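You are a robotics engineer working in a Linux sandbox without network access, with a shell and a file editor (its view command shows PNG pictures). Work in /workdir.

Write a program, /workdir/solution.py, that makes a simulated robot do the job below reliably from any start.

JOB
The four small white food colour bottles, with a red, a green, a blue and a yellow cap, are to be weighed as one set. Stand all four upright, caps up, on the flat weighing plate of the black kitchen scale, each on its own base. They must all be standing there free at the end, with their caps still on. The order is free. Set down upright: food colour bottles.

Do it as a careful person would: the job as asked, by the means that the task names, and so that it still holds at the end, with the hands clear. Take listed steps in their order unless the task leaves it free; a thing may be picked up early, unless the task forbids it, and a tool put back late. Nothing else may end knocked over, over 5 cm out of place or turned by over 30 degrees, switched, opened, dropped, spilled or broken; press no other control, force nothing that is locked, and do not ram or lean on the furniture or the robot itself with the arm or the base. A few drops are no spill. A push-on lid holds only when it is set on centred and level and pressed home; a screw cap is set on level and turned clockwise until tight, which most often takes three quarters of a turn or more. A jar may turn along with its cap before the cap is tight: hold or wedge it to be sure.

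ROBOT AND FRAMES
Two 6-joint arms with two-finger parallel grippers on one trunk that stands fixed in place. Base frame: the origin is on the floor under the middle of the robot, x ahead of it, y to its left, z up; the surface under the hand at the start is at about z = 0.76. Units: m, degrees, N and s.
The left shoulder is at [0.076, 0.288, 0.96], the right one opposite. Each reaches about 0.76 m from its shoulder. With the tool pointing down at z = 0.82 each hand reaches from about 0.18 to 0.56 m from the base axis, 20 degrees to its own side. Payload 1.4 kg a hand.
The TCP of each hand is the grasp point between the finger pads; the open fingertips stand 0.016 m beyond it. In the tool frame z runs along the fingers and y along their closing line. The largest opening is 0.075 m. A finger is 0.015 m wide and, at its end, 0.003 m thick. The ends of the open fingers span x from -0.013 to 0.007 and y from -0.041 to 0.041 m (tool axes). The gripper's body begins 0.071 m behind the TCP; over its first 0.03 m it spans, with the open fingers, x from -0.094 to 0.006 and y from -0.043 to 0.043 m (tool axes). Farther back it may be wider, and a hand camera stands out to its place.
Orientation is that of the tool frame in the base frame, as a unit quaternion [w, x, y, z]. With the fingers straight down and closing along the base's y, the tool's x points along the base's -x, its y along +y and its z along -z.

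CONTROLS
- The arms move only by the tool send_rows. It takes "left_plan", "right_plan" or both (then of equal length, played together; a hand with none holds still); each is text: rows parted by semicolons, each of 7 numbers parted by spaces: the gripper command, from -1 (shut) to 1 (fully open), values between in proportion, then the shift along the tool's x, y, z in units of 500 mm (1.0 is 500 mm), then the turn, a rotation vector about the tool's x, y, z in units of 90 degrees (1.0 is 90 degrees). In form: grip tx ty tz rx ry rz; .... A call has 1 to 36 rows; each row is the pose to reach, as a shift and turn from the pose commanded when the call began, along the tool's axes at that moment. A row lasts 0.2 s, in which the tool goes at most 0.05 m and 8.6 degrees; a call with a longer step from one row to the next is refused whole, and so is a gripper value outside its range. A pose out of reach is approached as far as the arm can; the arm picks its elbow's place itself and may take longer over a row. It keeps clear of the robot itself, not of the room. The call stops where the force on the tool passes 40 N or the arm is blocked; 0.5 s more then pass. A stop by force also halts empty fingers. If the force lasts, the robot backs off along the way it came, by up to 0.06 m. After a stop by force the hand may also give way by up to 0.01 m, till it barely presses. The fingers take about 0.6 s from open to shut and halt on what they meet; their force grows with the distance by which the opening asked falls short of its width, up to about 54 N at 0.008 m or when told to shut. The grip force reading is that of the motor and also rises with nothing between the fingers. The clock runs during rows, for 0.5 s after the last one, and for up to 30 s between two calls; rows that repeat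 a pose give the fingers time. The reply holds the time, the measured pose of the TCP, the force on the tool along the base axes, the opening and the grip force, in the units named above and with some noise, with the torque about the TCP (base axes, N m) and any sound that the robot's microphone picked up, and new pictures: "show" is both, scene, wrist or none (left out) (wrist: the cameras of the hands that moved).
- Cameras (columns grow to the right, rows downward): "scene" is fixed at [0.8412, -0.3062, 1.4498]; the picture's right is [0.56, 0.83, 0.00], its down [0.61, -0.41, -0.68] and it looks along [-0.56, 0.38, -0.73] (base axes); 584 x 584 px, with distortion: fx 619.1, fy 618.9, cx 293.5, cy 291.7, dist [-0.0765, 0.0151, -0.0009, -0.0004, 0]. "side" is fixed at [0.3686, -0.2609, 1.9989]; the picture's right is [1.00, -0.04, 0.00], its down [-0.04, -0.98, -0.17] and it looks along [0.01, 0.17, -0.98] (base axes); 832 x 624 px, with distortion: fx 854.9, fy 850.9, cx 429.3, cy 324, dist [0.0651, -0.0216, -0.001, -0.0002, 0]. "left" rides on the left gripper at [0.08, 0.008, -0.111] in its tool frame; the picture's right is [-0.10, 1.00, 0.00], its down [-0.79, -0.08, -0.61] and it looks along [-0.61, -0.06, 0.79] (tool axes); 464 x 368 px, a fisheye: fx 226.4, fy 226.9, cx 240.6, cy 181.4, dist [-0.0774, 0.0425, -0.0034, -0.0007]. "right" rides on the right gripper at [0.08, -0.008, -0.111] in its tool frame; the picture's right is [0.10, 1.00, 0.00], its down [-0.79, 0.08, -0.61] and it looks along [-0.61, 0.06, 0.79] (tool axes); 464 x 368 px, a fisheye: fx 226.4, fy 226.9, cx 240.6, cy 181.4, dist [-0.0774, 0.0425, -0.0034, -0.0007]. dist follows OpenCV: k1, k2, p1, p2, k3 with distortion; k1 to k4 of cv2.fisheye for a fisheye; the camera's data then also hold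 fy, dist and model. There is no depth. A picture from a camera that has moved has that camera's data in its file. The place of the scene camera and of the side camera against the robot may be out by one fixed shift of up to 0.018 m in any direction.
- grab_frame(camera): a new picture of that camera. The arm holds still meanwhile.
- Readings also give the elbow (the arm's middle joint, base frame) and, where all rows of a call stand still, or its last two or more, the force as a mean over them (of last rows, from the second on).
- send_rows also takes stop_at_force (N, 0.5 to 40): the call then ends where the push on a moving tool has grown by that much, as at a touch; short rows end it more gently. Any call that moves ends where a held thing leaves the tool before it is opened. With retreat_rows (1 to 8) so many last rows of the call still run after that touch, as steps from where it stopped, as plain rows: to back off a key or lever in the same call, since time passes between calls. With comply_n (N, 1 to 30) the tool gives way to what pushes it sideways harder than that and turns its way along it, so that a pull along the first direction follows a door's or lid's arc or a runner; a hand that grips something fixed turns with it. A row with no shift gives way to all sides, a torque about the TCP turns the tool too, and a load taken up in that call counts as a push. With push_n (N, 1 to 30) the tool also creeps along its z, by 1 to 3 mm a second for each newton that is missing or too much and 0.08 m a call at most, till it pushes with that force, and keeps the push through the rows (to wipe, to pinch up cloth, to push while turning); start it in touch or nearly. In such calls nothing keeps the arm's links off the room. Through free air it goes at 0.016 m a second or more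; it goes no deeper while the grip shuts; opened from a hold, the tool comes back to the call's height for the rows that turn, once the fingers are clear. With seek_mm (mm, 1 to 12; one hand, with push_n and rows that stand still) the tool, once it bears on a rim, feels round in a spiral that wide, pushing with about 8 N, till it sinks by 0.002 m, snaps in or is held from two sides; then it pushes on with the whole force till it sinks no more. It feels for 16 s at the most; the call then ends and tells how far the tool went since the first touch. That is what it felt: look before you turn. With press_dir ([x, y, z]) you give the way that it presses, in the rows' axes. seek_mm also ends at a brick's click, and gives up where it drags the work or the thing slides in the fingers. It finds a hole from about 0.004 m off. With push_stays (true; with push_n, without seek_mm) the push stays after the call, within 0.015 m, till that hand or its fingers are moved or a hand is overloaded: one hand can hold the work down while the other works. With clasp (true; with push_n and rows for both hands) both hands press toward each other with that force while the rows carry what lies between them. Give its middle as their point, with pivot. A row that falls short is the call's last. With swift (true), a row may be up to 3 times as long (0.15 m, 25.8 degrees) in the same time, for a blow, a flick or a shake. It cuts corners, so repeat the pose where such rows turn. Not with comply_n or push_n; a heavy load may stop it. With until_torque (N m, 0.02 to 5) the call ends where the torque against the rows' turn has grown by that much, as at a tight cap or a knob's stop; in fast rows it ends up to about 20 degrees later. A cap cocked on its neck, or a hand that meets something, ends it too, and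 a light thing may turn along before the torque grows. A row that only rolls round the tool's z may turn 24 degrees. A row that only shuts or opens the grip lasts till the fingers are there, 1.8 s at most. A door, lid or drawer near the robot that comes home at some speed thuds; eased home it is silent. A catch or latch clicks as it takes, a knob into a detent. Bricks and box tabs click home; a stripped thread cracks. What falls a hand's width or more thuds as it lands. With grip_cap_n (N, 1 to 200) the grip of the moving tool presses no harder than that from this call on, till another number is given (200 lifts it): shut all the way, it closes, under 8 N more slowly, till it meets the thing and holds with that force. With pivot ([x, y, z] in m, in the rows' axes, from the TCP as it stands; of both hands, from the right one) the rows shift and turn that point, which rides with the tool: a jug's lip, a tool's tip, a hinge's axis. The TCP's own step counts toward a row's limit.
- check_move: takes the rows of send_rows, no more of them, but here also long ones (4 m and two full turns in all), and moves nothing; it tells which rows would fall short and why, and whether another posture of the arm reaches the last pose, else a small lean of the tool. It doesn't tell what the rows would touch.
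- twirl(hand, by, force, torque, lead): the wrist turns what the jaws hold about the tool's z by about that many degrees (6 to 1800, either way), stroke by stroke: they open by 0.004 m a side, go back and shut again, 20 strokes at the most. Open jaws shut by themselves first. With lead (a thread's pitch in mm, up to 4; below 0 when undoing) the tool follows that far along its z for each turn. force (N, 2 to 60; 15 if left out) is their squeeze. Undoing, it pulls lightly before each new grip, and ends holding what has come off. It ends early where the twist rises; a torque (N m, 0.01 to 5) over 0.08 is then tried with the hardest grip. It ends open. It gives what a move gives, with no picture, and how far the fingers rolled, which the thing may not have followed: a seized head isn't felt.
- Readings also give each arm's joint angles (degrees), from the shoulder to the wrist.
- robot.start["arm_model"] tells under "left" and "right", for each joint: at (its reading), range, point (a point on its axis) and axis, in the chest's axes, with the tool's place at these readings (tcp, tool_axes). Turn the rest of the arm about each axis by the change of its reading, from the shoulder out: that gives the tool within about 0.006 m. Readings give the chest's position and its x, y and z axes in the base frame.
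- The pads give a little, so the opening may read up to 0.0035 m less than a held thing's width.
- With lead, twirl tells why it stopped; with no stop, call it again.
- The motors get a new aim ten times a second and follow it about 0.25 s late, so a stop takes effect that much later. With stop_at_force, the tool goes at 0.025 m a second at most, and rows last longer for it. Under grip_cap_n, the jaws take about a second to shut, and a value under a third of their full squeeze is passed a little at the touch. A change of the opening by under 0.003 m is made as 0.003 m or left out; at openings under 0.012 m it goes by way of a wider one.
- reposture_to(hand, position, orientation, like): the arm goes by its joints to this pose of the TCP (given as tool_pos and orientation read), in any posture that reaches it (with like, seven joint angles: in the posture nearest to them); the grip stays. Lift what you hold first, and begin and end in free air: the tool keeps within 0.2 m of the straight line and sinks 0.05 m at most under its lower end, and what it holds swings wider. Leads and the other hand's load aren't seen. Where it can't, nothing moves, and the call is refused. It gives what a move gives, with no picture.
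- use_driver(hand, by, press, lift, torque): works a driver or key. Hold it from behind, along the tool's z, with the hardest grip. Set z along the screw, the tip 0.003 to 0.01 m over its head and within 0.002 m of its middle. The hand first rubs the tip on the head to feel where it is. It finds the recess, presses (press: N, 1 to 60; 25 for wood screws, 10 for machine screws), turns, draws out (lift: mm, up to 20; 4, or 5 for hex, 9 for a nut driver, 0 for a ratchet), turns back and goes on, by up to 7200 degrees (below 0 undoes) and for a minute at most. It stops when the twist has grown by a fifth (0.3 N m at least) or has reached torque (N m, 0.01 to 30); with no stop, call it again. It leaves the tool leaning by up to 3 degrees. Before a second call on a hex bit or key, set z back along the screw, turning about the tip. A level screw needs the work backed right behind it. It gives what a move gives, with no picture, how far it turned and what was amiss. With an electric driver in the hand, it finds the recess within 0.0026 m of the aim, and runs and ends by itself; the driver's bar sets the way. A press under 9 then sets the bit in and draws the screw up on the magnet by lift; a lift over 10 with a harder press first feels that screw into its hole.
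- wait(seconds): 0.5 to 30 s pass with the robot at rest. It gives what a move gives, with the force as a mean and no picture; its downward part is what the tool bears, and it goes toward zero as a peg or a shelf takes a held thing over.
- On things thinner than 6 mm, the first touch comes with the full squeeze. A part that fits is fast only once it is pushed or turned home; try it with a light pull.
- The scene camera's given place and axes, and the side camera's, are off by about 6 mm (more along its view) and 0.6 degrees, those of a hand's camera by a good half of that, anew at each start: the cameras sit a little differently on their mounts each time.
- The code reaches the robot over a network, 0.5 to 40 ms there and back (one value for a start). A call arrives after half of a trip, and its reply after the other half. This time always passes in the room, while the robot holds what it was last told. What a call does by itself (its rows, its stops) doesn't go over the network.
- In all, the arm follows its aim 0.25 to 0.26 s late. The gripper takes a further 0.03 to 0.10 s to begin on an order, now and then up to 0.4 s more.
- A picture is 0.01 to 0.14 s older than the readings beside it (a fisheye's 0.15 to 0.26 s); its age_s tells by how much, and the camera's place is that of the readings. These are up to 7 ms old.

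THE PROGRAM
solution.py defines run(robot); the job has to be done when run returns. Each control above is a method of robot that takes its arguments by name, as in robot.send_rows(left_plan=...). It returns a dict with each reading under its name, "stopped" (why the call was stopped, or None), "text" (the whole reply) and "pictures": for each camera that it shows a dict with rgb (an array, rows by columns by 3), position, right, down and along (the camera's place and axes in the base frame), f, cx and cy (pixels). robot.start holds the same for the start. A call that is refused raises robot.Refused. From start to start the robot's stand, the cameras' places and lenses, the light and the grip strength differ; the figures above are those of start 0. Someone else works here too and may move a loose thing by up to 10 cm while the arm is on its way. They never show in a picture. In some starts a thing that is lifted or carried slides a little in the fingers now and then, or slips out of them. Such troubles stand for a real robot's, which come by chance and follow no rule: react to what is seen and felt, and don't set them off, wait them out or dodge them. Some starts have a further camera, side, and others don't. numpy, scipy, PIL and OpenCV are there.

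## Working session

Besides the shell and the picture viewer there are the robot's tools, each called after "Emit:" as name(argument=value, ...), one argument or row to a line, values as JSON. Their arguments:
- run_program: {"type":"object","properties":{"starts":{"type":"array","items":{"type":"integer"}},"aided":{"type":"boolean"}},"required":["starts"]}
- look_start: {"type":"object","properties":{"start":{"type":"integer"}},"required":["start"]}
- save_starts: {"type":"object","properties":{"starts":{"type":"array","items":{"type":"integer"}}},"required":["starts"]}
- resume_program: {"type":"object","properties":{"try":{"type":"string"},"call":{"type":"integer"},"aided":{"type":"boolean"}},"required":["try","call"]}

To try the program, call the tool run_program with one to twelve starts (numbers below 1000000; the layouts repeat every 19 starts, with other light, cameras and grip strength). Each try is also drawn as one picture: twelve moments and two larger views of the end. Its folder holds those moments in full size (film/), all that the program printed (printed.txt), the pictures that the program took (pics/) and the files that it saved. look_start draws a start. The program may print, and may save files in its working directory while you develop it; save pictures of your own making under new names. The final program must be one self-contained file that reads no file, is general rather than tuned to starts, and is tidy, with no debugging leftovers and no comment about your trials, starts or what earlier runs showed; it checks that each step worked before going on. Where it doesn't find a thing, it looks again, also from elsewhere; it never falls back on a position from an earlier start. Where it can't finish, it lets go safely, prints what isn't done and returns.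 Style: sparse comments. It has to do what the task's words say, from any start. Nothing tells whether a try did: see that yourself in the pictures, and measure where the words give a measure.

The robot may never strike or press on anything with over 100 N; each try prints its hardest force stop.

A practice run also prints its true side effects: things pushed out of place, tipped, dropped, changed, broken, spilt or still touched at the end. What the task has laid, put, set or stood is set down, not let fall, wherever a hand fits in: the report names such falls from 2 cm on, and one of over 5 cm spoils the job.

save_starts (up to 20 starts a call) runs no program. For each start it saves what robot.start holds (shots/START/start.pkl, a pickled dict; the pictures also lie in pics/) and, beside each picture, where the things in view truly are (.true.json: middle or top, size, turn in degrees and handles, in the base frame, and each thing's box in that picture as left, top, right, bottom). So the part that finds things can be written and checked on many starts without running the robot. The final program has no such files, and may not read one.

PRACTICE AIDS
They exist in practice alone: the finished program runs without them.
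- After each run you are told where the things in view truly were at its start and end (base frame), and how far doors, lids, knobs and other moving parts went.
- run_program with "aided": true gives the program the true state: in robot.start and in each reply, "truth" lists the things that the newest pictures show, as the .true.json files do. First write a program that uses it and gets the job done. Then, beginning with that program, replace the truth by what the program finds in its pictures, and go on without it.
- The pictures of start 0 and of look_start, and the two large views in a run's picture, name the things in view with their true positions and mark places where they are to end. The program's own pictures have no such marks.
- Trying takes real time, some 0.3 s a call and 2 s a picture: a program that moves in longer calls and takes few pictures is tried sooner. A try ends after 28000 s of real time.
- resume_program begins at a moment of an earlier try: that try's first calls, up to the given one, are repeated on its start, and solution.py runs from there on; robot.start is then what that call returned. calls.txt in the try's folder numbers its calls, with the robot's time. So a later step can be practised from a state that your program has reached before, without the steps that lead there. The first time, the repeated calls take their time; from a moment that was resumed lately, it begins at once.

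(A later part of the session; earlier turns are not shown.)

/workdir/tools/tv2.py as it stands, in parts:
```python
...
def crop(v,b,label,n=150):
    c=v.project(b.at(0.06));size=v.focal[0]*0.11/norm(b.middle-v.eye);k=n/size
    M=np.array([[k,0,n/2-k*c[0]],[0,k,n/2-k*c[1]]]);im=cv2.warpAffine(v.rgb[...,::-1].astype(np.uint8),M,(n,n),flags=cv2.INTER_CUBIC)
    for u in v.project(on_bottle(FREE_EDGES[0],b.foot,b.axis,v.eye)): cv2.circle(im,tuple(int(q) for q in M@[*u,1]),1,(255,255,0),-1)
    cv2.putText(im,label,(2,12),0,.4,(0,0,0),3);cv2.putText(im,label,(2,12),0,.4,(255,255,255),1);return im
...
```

```bash
cd /workdir && sed -n 325,341p solution.py && sed -n 1140,1453p solution.py && python3 - <<'E'
from PIL import Image, ImageDraw
n=['059','063','091','095','118','121']
im=Image.new('RGB',(464*3,368*2))
for i,k in enumerate(n):
    p=Image.open(f'runs/022_start202/pics/{k}_right.png').convert('RGB')
    ImageDraw.Draw(p).text((5,5),k,fill=(255,255,0))
    im.paste(p,((i//2)*464,(i%2)*368))
im.save('/tmp/m202.png')
E
```

```text
    doubts = int(covered) + int(not guess.upright)
    return Bottle(*pose(x), float(bottle_scores(view, tint, *pose(x))) ** (1 + 1.5 * doubts))


def find_band(view, colour, tool, held):
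    """How far the held bottle's coloured band shows along the bottle and across the fingers from its place, or None."""
    slides, offsets = np.meshgrid(np.arange(-0.06, 0.014, 0.001), np.arange(-0.008, 0.0085, 0.001))
    shifts = np.outer(slides, held.axis) + np.outer(offsets, ACROSS)
    share, feet = view.tint(colour)[1], tool.world(held.foot + shifts)
    band, beside = (sample(share, view.project(on_bottle(patch, feet, tool.R @ held.axis, view.eye))).mean(-1)
                    for patch in (WIDE_BAND_PATCH, BY_BAND_PATCH))
    scores = band - beside
    if scores.max() < SURE_BAND:
        return None
    return np.average(shifts, 0, np.maximum(scores - 0.9 * scores.max(), 0))


        if missing:
            places = [table.bottles[colour].middle for colour in missing if colour in table.bottles]
            if self.searches:
                self.searches -= 1
                places += [*SEARCH_PLACES]
            for view in self.viewpoints(places):
                self.survey(view)
                if self.seen == HUES.keys():
                    break
        table.bottles = {colour: table.bottles[colour] for colour in HUES if colour in self.seen}
        table.vacated = []

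    def sight(self, hand, colour, within):
        """Find a bottle from close by, in the frame of the hand's own readings."""
        table = self.table
        known = table.bottles[colour]
        found = [bottle.squared() for bottle in find_bottles(self.view(hand.side), colour)
                 if bottle.score > SURE_BOTTLE and norm(bottle.middle - hand.offset - known.middle) < within]
        if not found:
            return False
        bottle = max(found, key=lambda bottle: table.credence(colour, bottle.moved(-hand.offset)))
        if bottle.near(known, 0.045):
            hand.offset = bottle.middle - known.middle
        table.bottles[colour] = table.rested(bottle.moved(-hand.offset))
        hand.offset = bottle.middle - table.bottles[colour].middle
        return True

    def align(self, hand, goal):
        """Measure the scale from just over the goal, where the arm's errors count. False if it isn't there."""
        view, scale = self.view(hand.side), self.table.scale
        view.eye, view.tcp = view.eye - hand.offset * UP, view.tcp - hand.offset * UP
        for colour, bottle in self.table.bottles.items():
            if colour == hand.load.colour:
                bottle = hand.pose.carry(hand.load.held).moved(-hand.offset)
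            view.hide(*bottle.moved(hand.offset * LEVEL).spheres(), 0.006)
        expected = scale.moved(hand.offset * LEVEL)
        fit = track_scale(view, expected, 0.028)
        if fit and not fit.near(expected, 0.028):
            self.table.scale = fit.moved(-hand.offset * LEVEL)
            return False
        if fit:
            self.plate_offset = (fit.world(scale.local(goal.foot)) - goal.foot) * LEVEL
            hand.offset = self.plate_offset + hand.offset * UP
        elif self.returns and not self.scale_shows:
            self.returns -= 1
            hand.load.going_back = True
            return False
        return True

    # ------------------------------------------------------------ moving

    def go(self, hand, goal, opening):
        hand.opening = opening
        for _ in range(2):
            if alike(hand.aim, goal, 0.003, 0.02) or hand.follow(self.table.route(hand, goal, opening)):
                return True
            hand.shift(0.03 * UP)
        return False

    def park(self, hand):
        self.go(hand, hand.rest, OPEN)

    def travel(self, hand, goal, opening=OPEN):
        for other in self.hands:
            if other is not hand:
                self.park(other)
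        return self.go(hand, goal, opening)

    def withdraw(self, hand):
        way = backing(hand.pose)
        if not hand.shift(0.06 * way):
            hand.shift(0.04 * UP)
        hand.shift(0.04 * way + 0.03 * UP, BRISK)

    # ------------------------------------------------------------ picking up

    def approach(self, transfer):
        """Come to a look from close by, following the bottle if it isn't where it was."""
        hand, colour = transfer.hand, transfer.colour
        for _ in range(4):
            if not self.travel(hand, transfer.look_pose, transfer.opening):
                return None
            self.survey()
            sighted = self.sight(hand, colour, 0.16)
            transfer = self.table.best_transfer(hand, colour, transfer.goals, like=transfer.grasp)
            if transfer is None:
                return None
            if alike(hand.pose, transfer.look_pose, 0.04, 0.2):
                return transfer if sighted else None
        return None

    def note_load(self, hand, colour, held):
        band = find_band(self.view(hand.side), colour, hand.pose, held)
        if band is not None:
            # The bottle is midway between the fingers, so any sideways offset in the picture is the camera's.
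            hand.camera_shift = hand.camera_shift - band * ACROSS
        hand.load = Load(colour, held, band)

    def pick(self, transfer):
        hand, colour, grasp = transfer.hand, transfer.colour, transfer.grasp
        way = backing(grasp)
        hand.opening = transfer.opening
        stations = [grasp.moved(distance * way + hand.offset) for distance in (0.8 * LOOK_BACK, NEAR_BACK)]
        if hand.follow(stations, STEADY) and (transfer.from_foot or self.sight(hand, colour, 0.022)):
            bottle = self.table.bottles[colour].moved(hand.offset)
            poses = holds(transfer.held, [bottle], hand.linkage.base)[0][0]
            closest = poses[norm(turn_between(grasp, poses)).argmin()]
            if alike(closest, grasp, 0.06, 0.3) and hand.servo(closest):
                self.placed.discard(colour)
                hand.set_opening(0.0)
                if FULL_GRIP[0] < hand.width < FULL_GRIP[1]:
                    self.note_load(hand, colour, hand.pose.relative(bottle).centred())
                    return True
                hand.set_opening(transfer.opening)
        self.withdraw(hand)
        return False

    # ------------------------------------------------------------ carrying and setting down

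    def load_is_firm(self, hand):
        """Check the grip by its width and in the picture. False if the bottle has shifted or gone."""
        load = hand.load
        if hand.width < EMPTY:
            hand.load = None
            return False
        on_body = hand.width > FULL_GRIP[0]
        band = find_band(self.view(hand.side), load.colour, hand.pose, load.gripped)
        if band is not None and load.first_band is not None:
            slide = dot(band - load.first_band, load.gripped.axis)
        else:
            slide = load.slide if on_body else -dot(load.gripped.at(CAP_MID), load.gripped.axis)
        if abs(slide - load.slide) < 0.005 and (on_body or load.loose):
            return True
        load.slide, load.loose = slide, not on_body or abs(slide) > 0.012
        return False

    def choose_hold(self, hand, goals):
        """Where to set the load down: at one of the goals, or else on a flat place under it or where it came from."""
        table, load = self.table, hand.load
        places = goals() if goals and not (load.loose or load.going_back) else []
        here = hand.pose.carry(load.held).moved(-hand.offset)
        refuges = table.refuges(load.colour, table.bottles[load.colour] if load.going_back and not load.loose else here)
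        return (table.best_hold(hand, load.colour, load.held, places, AJAR, hand.pose)
                or table.best_hold(hand, load.colour, load.held, refuges, AJAR, hand.pose))

    def carry(self, hand, hold):
        """Bring the load over its goal. False if the grip or the scene has changed on the way."""
        table, load = self.table, hand.load
        if load.loose and norm((hold.pose.p + hand.offset - hand.pose.p) * LEVEL) < 0.012:
            return True
        on_plate = table.scale.plate_margin(hold.goal) > 0
        if on_plate and not load.loose:
            hand.offset = self.plate_offset + hand.offset * UP
        hover = hold.pose.moved((CARRY_Z - hold.goal.lowest) * UP)
        stations = table.route(hand, hover.moved(hand.offset), hand.width, load.colour, load.held)
        path = trace([hand.aim, *stations], STEADY)
        for leg in np.array_split(np.arange(len(path.p)), len(path.p) // 9 + 1):
            moved = hand.play(path[leg])
            if not (self.load_is_firm(hand) and moved) or (not load.loose and self.scene_changed()):
                return False
        if on_plate and not load.loose and not self.align(hand, hold.goal):
            return False
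        return hand.servo(hover.moved(hand.offset), axes=LEVEL)

    def set_down(self, hand, pose):
        """Lower the load until it stands, which should be at about this pose; let go and draw back."""
        touched = hand.lower_to(pose)
        load, hand.load = hand.load, None
        if hand.width < EMPTY:
            return self.recover(hand, load.colour)
        self.table.bottles[load.colour] = self.table.rested(hand.pose.carry(load.held).moved(-hand.offset))
        if touched:
            self.placed.add(load.colour)
        hand.set_opening(AJAR)
        self.withdraw(hand)

    def deliver(self, hand, goals=None):
        colour = hand.load.colour
        for attempt in range(8):
            if hand.load is None:
                break
            hold = self.choose_hold(hand, goals if attempt < 6 else None)
            if hold is None:
                break
            if self.carry(hand, hold):
                return self.set_down(hand, hold.pose.moved(hand.offset))
        if hand.load is None:
            return self.recover(hand, colour)
        bottle = hand.pose.carry(hand.load.held).moved(-hand.offset)
        self.set_down(hand, hand.pose.moved((self.table.scale.level(bottle.middle) - bottle.lowest) * UP))

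    def recover(self, hand, colour):
        """Leave a bottle that has slipped out straight upward, before the fingers open."""
        hand.load = None
        self.table.bottles[colour] = self.table.rested(Bottle(hand.pose.p - hand.offset, UP))
        hand.shift(0.08 * UP)

    def transfer(self, plan):
        hand, colour = plan.hand, plan.colour
        transfer = self.approach(plan)
        if not (transfer and self.pick(transfer)):
            self.misses[colour, hand, plan.goals.func] += 1
            return
        hand.servo(hand.pose.moved((CARRY_Z - self.table.bottles[colour].lowest) * UP), tolerance=0.008, axes=UP)
        self.load_is_firm(hand)
        if hand.load is None:
            return self.recover(hand, colour)
        if not hand.load.loose:
            self.survey()
        self.deliver(hand, transfer.goals)

    # ------------------------------------------------------------ deciding

    def stands(self, colour):
        bottle = self.table.bottles.get(colour)
        return bottle is not None and bottle.upright and self.table.scale.plate_margin(bottle) > 0

    def pending(self):
        return [colour for colour in self.table.bottles if not (self.stands(colour) and colour in self.placed)]

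    def options(self, colour):
        """Ways to get a bottle on, with their handicaps: to the plate, or first to a handier place."""
        table, main = self.table, self.main
        bottle = table.bottles[colour]
        if bottle.upright:
            yield 0, main, functools.partial(table.slots, main, colour)
        if not (bottle.upright and (self.stands(colour) or table.handy(main, bottle.foot))):
            for hand in self.hands:
                yield 3 + 0.3 * (hand is not main), hand, functools.partial(table.spots, main, colour)
        if not bottle.upright:
            for hand in self.hands:
                yield 5.5, hand, functools.partial(table.beds, colour)

    def plan(self, colour):
        best, limit = None, BLOCKED
        for handicap, hand, goals in self.options(colour):
            handicap += 2 * self.misses[colour, hand, goals.func]
            transfer = self.table.best_transfer(hand, colour, goals, limit=limit - handicap)
            if transfer:
                transfer.cost += handicap
                best, limit = transfer, transfer.cost
        return best

    def make_room(self, colour):
        """A transfer that takes away the nearest neighbour of a bottle which only its neighbours bar."""
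        table, bottles = self.table, self.table.bottles
        table.bottles = {colour: bottles[colour]}
        alone = self.plan(colour)
        table.bottles = bottles
        if not (self.clearings and alone and alone.cost < AWKWARD) or self.stands(colour):
            return None
        gaps = {other: norm(bottles[other].middle - bottles[colour].middle) for other in bottles if other != colour}
        for other in sorted(gaps, key=gaps.get):
            if gaps[other] < 0.12 and bottles[other].upright:
                transfer = table.best_transfer(self.main, other, functools.partial(table.spots, self.main, other))
                if transfer:
                    self.clearings -= 1
                    return transfer
        return None

    def next_transfer(self):
        """Fallen bottles come first, then those on the scale, then the rest from the farthest on."""
        def urgency(colour):
            bottle = self.table.bottles[colour]
            return bottle.upright, self.table.scale.edge_distance(bottle.foot) > 0, -bottle.foot[0]

        awkward = []
        for colour in sorted(self.pending(), key=urgency):
            transfer = self.plan(colour)
            if transfer and transfer.cost < AWKWARD:
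                return transfer
            if not self.table.bottles[colour].upright and (clearing := self.make_room(colour)):
                return clearing
            awkward += [transfer] if transfer else []
        if awkward:
            return min(awkward, key=lambda transfer: transfer.cost)
        return next(filter(None, map(self.make_room, self.pending())), None)

    def work(self):
        if not self.locate_scale():
            return
        self.take_stock()
        for _ in range(ROUNDS):
            transfer = self.next_transfer()
            if transfer is None:
                self.park(self.main)
                self.survey()
                transfer = self.next_transfer()
                if transfer is None:
                    return
            self.transfer(transfer)
            self.take_stock()

    def finish(self):
        for hand in self.hands:
            if hand.load:
                self.deliver(hand)
            self.park(hand)


def run(robot):
    job = Job(robot)
    for step in (job.work, job.finish):
        try:
            step()
        except robot.Refused as refusal:
            print(f'A move was refused: {refusal}')
    undone = [colour for colour in HUES if not job.stands(colour)]
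    if job.table.scale is None:
        print('Not done: the kitchen scale was not found.')
    elif undone:
        print(f'Not done: not standing on the weighing plate: {", ".join(undone)}.')
    else:
        print('Done: all four bottles stand on the weighing plate.')
```

View /tmp/m202.png

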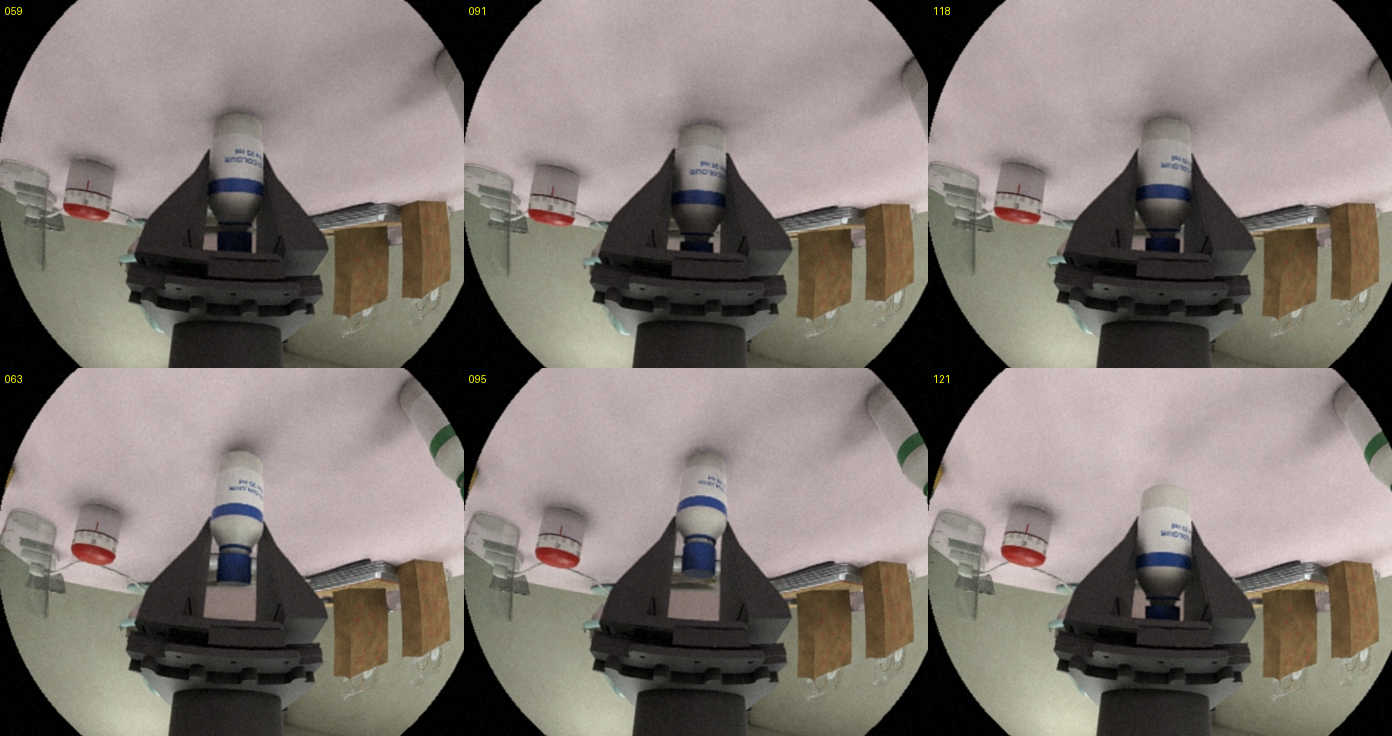

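```bash
cd /workdir && python3 - <<'E'
import glob, os, re
from PIL import Image, ImageDraw
# per try: picture after each grasp and the last hand picture before the set-down
for half, starts in enumerate([(200,201,203,204,205,206),(207,208,209,210,211,202)]):
    sheet=Image.new('RGB',(130*12,200*6))
    for r,s in enumerate(starts):
        d=f'runs/022_start{s}'
        calls=[l.split()[3] for l in open(d+'/calls.txt')]
        pics=sorted(glob.glob(d+'/pics/*_right.png'))
        idx=[int(os.path.basename(p)[:3]) for p in pics]
        # a set-down is a long run of moves without a picture
        downs=[i for i in range(len(idx)-1) if idx[i+1]-idx[i]>=10]
        print(s,'set-downs',len(downs),'left pics',len(glob.glob(d+'/pics/*_left.png')))
        for c,i in enumerate(downs):
            im=Image.open(pics[i]).convert('RGB').crop((172,70,302,270))
            ImageDraw.Draw(im).text((2,2),f'{s}:{idx[i]}',fill=(255,255,0))
            j=i
            prev=downs[c-1] if c else 0
            # the grasp picture is the fourth or so after the previous set-down: take the first that follows a gap of 3-4
            cand=[k for k in range(prev+2,i) if idx[k]-idx[k-1] in (3,4)]
            k=cand[0] if cand else i
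            g=Image.open(pics[k]).convert('RGB').crop((172,70,302,270))
            ImageDraw.Draw(g).text((2,2),f'{s}:{idx[k]}',fill=(0,255,255))
            sheet.paste(g,(c*260,r*200)); sheet.paste(im,(c*260+130,r*200))
    sheet.save(f'/tmp/loads{half}.png')
ends=Image.new('RGB',(330*4,330*3))
for i,s in enumerate(range(200,212)):
    p=sorted(glob.glob(f'runs/022_start{s}/film/*.png'))[-1]
    im=Image.open(p).convert('RGB'); 
    im=im.resize((330,330)); ImageDraw.Draw(im).text((4,4),str(s),fill=(255,255,0))
    ends.paste(im,((i%4)*330,(i//4)*330))
ends.save('/tmp/ends.png')
E
```

```text
200 set-downs 4 left pics 1
201 set-downs 4 left pics 1
203 set-downs 4 left pics 1
204 set-downs 4 left pics 1
205 set-downs 4 left pics 1
206 set-downs 4 left pics 1
207 set-downs 4 left pics 1
208 set-downs 4 left pics 1
209 set-downs 4 left pics 1
210 set-downs 4 left pics 1
211 set-downs 4 left pics 1
202 set-downs 6 left pics 1
```

View /tmp/ends.png

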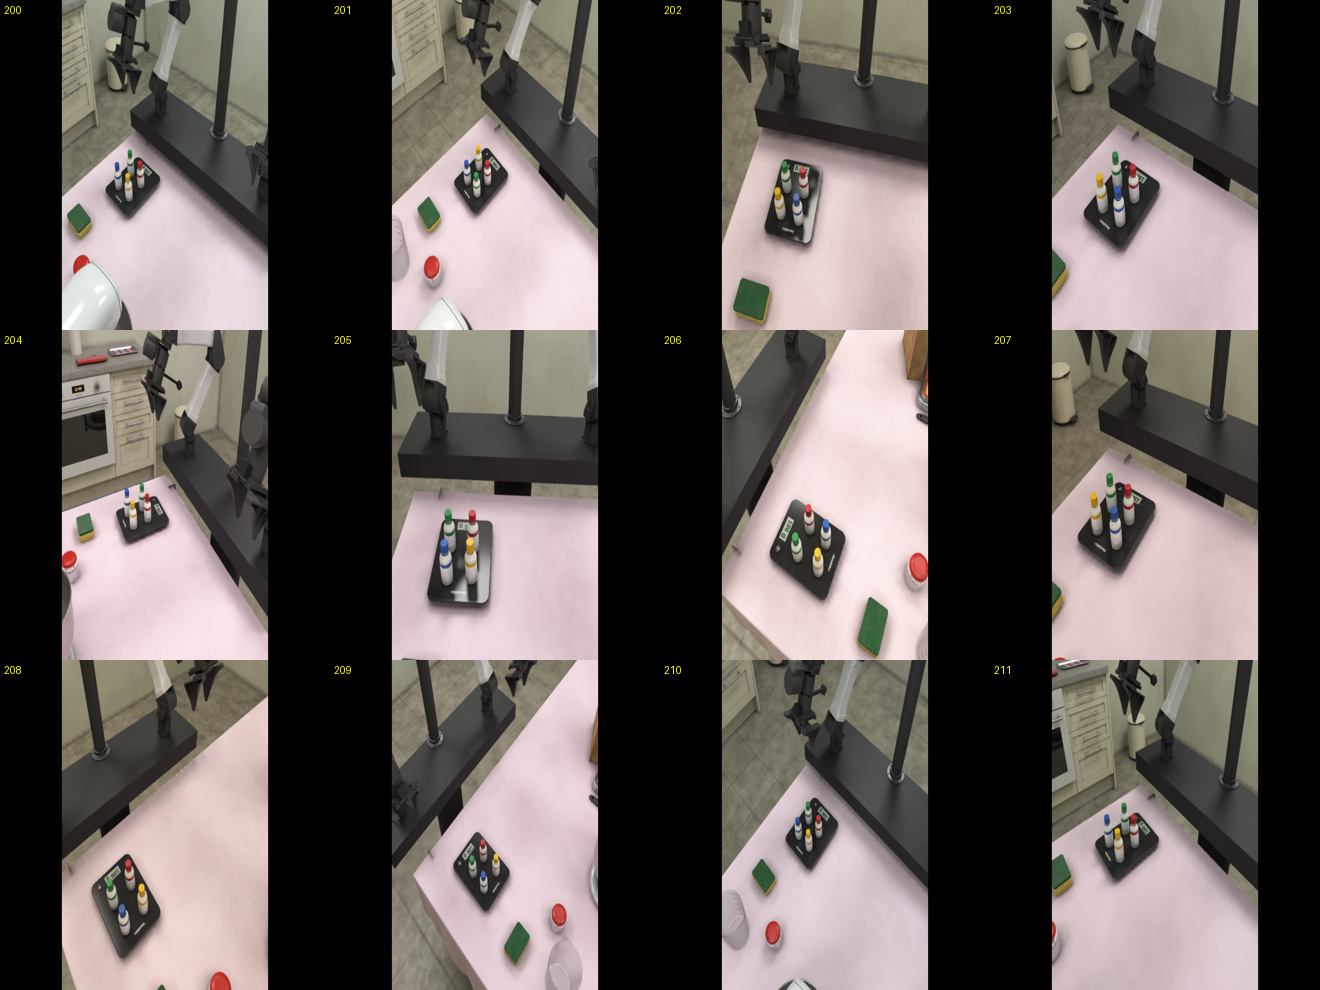

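View /tmp/loads0.png

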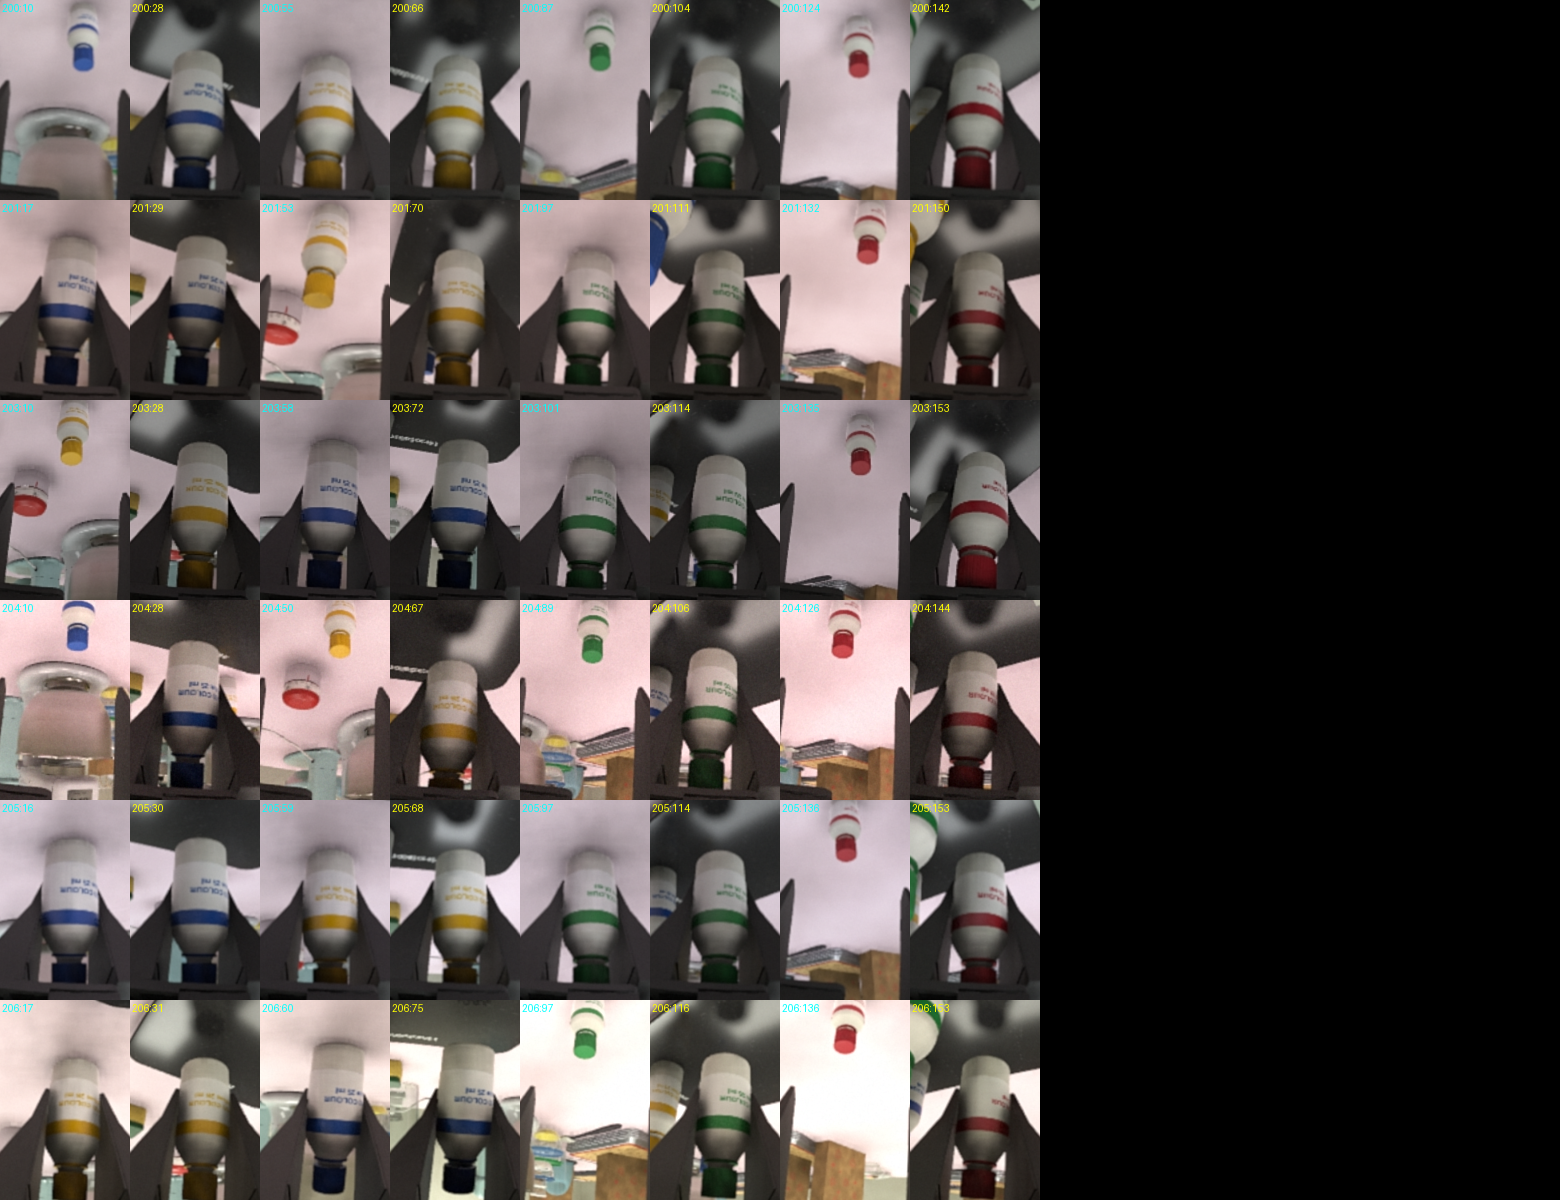

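View /tmp/loads1.png

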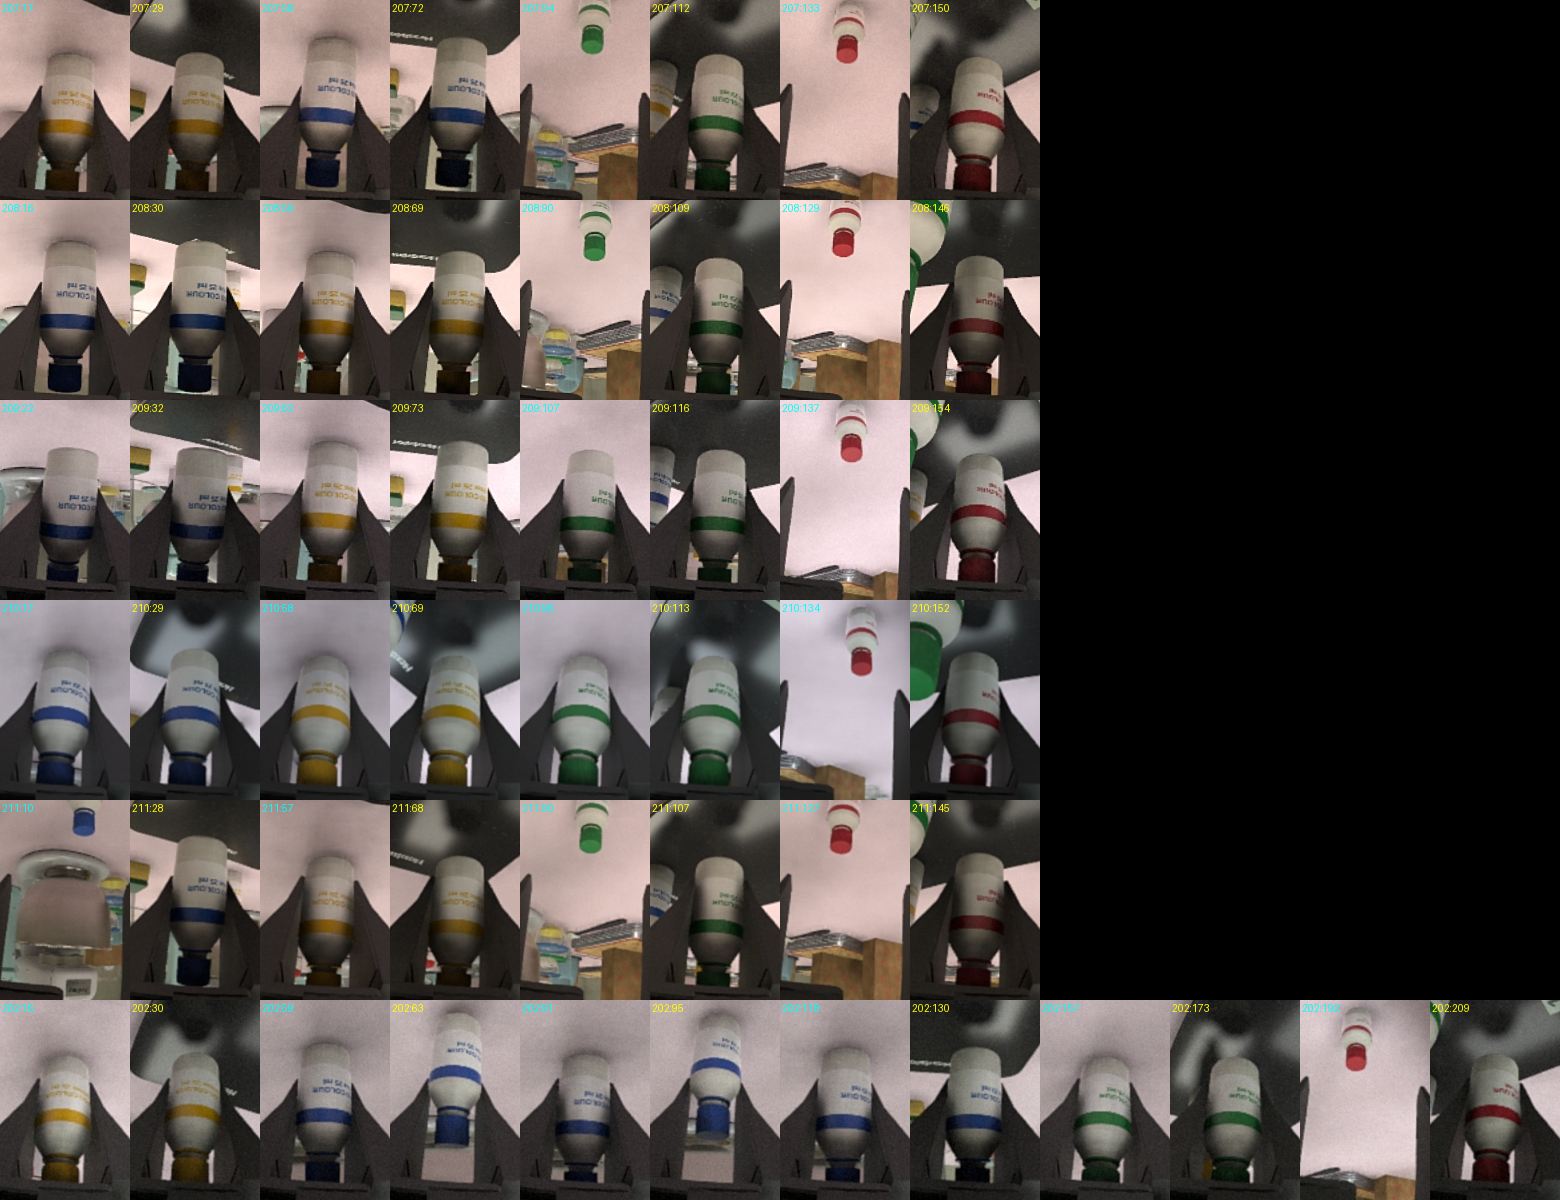

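```bash
cd /workdir && cmp solution.py runs/022_start211/solution.py && echo same && sed -n 1,27p solution.py && grep -n "#" solution.py | grep -v -- "-----" | cut -c1-170; grep -nc "print(" solution.py; grep -niE "start [0-9]|trial|debug|earlier run|truth|pickle|imwrite|open\(" solution.py
```

```text
same
"""Stand the four food colour bottles on the weighing plate of the kitchen scale."""
import collections
import functools
import itertools
from dataclasses import dataclass

import cv2
import numpy as np
from scipy import ndimage
from scipy.spatial.transform import Rotation

UP = np.array([0.0, 0.0, 1.0])
LEVEL = 1 - UP
ACROSS = np.array([0.0, 1.0, 0.0])  # the fingers' closing line, in the tool's axes
TABLE_Z = 0.76

HUES = {'red': -3, 'green': 130, 'blue': -136, 'yellow': 45}
BODY_R, CAP_R = 0.016, 0.010
BAND_LOW, BAND_TOP, SHOULDER, CAP_LOW, CAP_MID, HEIGHT = 0.044, 0.051, 0.055, 0.070, 0.078, 0.086

# The scale's own x axis runs from its display to its far end.
SCALE_HALF = np.array([0.1085, 0.083])
SCALE_CORNER, SCALE_HEIGHT = 0.02, 0.018
PLATE_Z = TABLE_Z + SCALE_HEIGHT
PLATE_MID, PLATE_HALF = np.array([0.018, 0.0]), np.array([0.070, 0.073])
DISPLAY_MID, DISPLAY_HALF = np.array([-0.086, 0.0]), np.array([0.0125, 0.030])

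14:ACROSS = np.array([0.0, 1.0, 0.0])  # the fingers' closing line, in the tool's axes
21:# The scale's own x axis runs from its display to its far end.
299:    # From the foot end only the cap's side shows and the body covers the shoulder, so the band has to be plain.
323:    # Other things pass for a lying bottle more easily, and so does a bottle that an arm partly covers.
422:    # Wipe out the lettering, and let the step up to the table outweigh reflections in the glass.
430:            # Where the rim faces the camera, the dark side wall lies under it.
572:GRIPPER_SPHERES = len(hand_spheres(0.0)) - 8  # all but those of the camera and its stalk
628:CREEP = 0.006  # the soft arm gives way outward as it comes to bear on something
629:SLOW, STEADY, BRISK = 0.01, 0.018, 0.03  # metres a row
642:        self.offset = np.zeros(3)  # where the readings put a thing, less where the map has it
643:        self.camera_shift = np.zeros(3)  # in the tool's axes
691:            # The joints stick at the outset, so an early stall counts only if it lasts.
705:BLOCKED = 100.0  # the cost of a collision or of a pose out of reach
706:BAR_FRONT, BAR_TOP = 0.15, 0.835  # the robot's own crossbar
708:CARRY_Z = TABLE_Z + 0.045  # the height of a carried bottle's lowest point
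730:        # Keep the fingertips off the surface that the bottle lies on.
774:    goals: object  # a function that lists (cost, place) from the map as it then is
798:        self.vacated = []  # (colour, former place): kept clear until the next close look
986:AWKWARD = 12.0  # a transfer of this cost waits until there is no other
987:EMPTY, FULL_GRIP = 0.008, (0.026, 0.038)  # finger openings: on nothing, and on a bottle's body
1025:        self.shifts = {}  # what brings a fixed camera into the main hand's frame
1032:        self.searches, self.clearings, self.returns = 3, 3, 2  # how often each remedy may still be used
1234:            # The bottle is midway between the fingers, so any sideways offset in the picture is the camera's.
4
```

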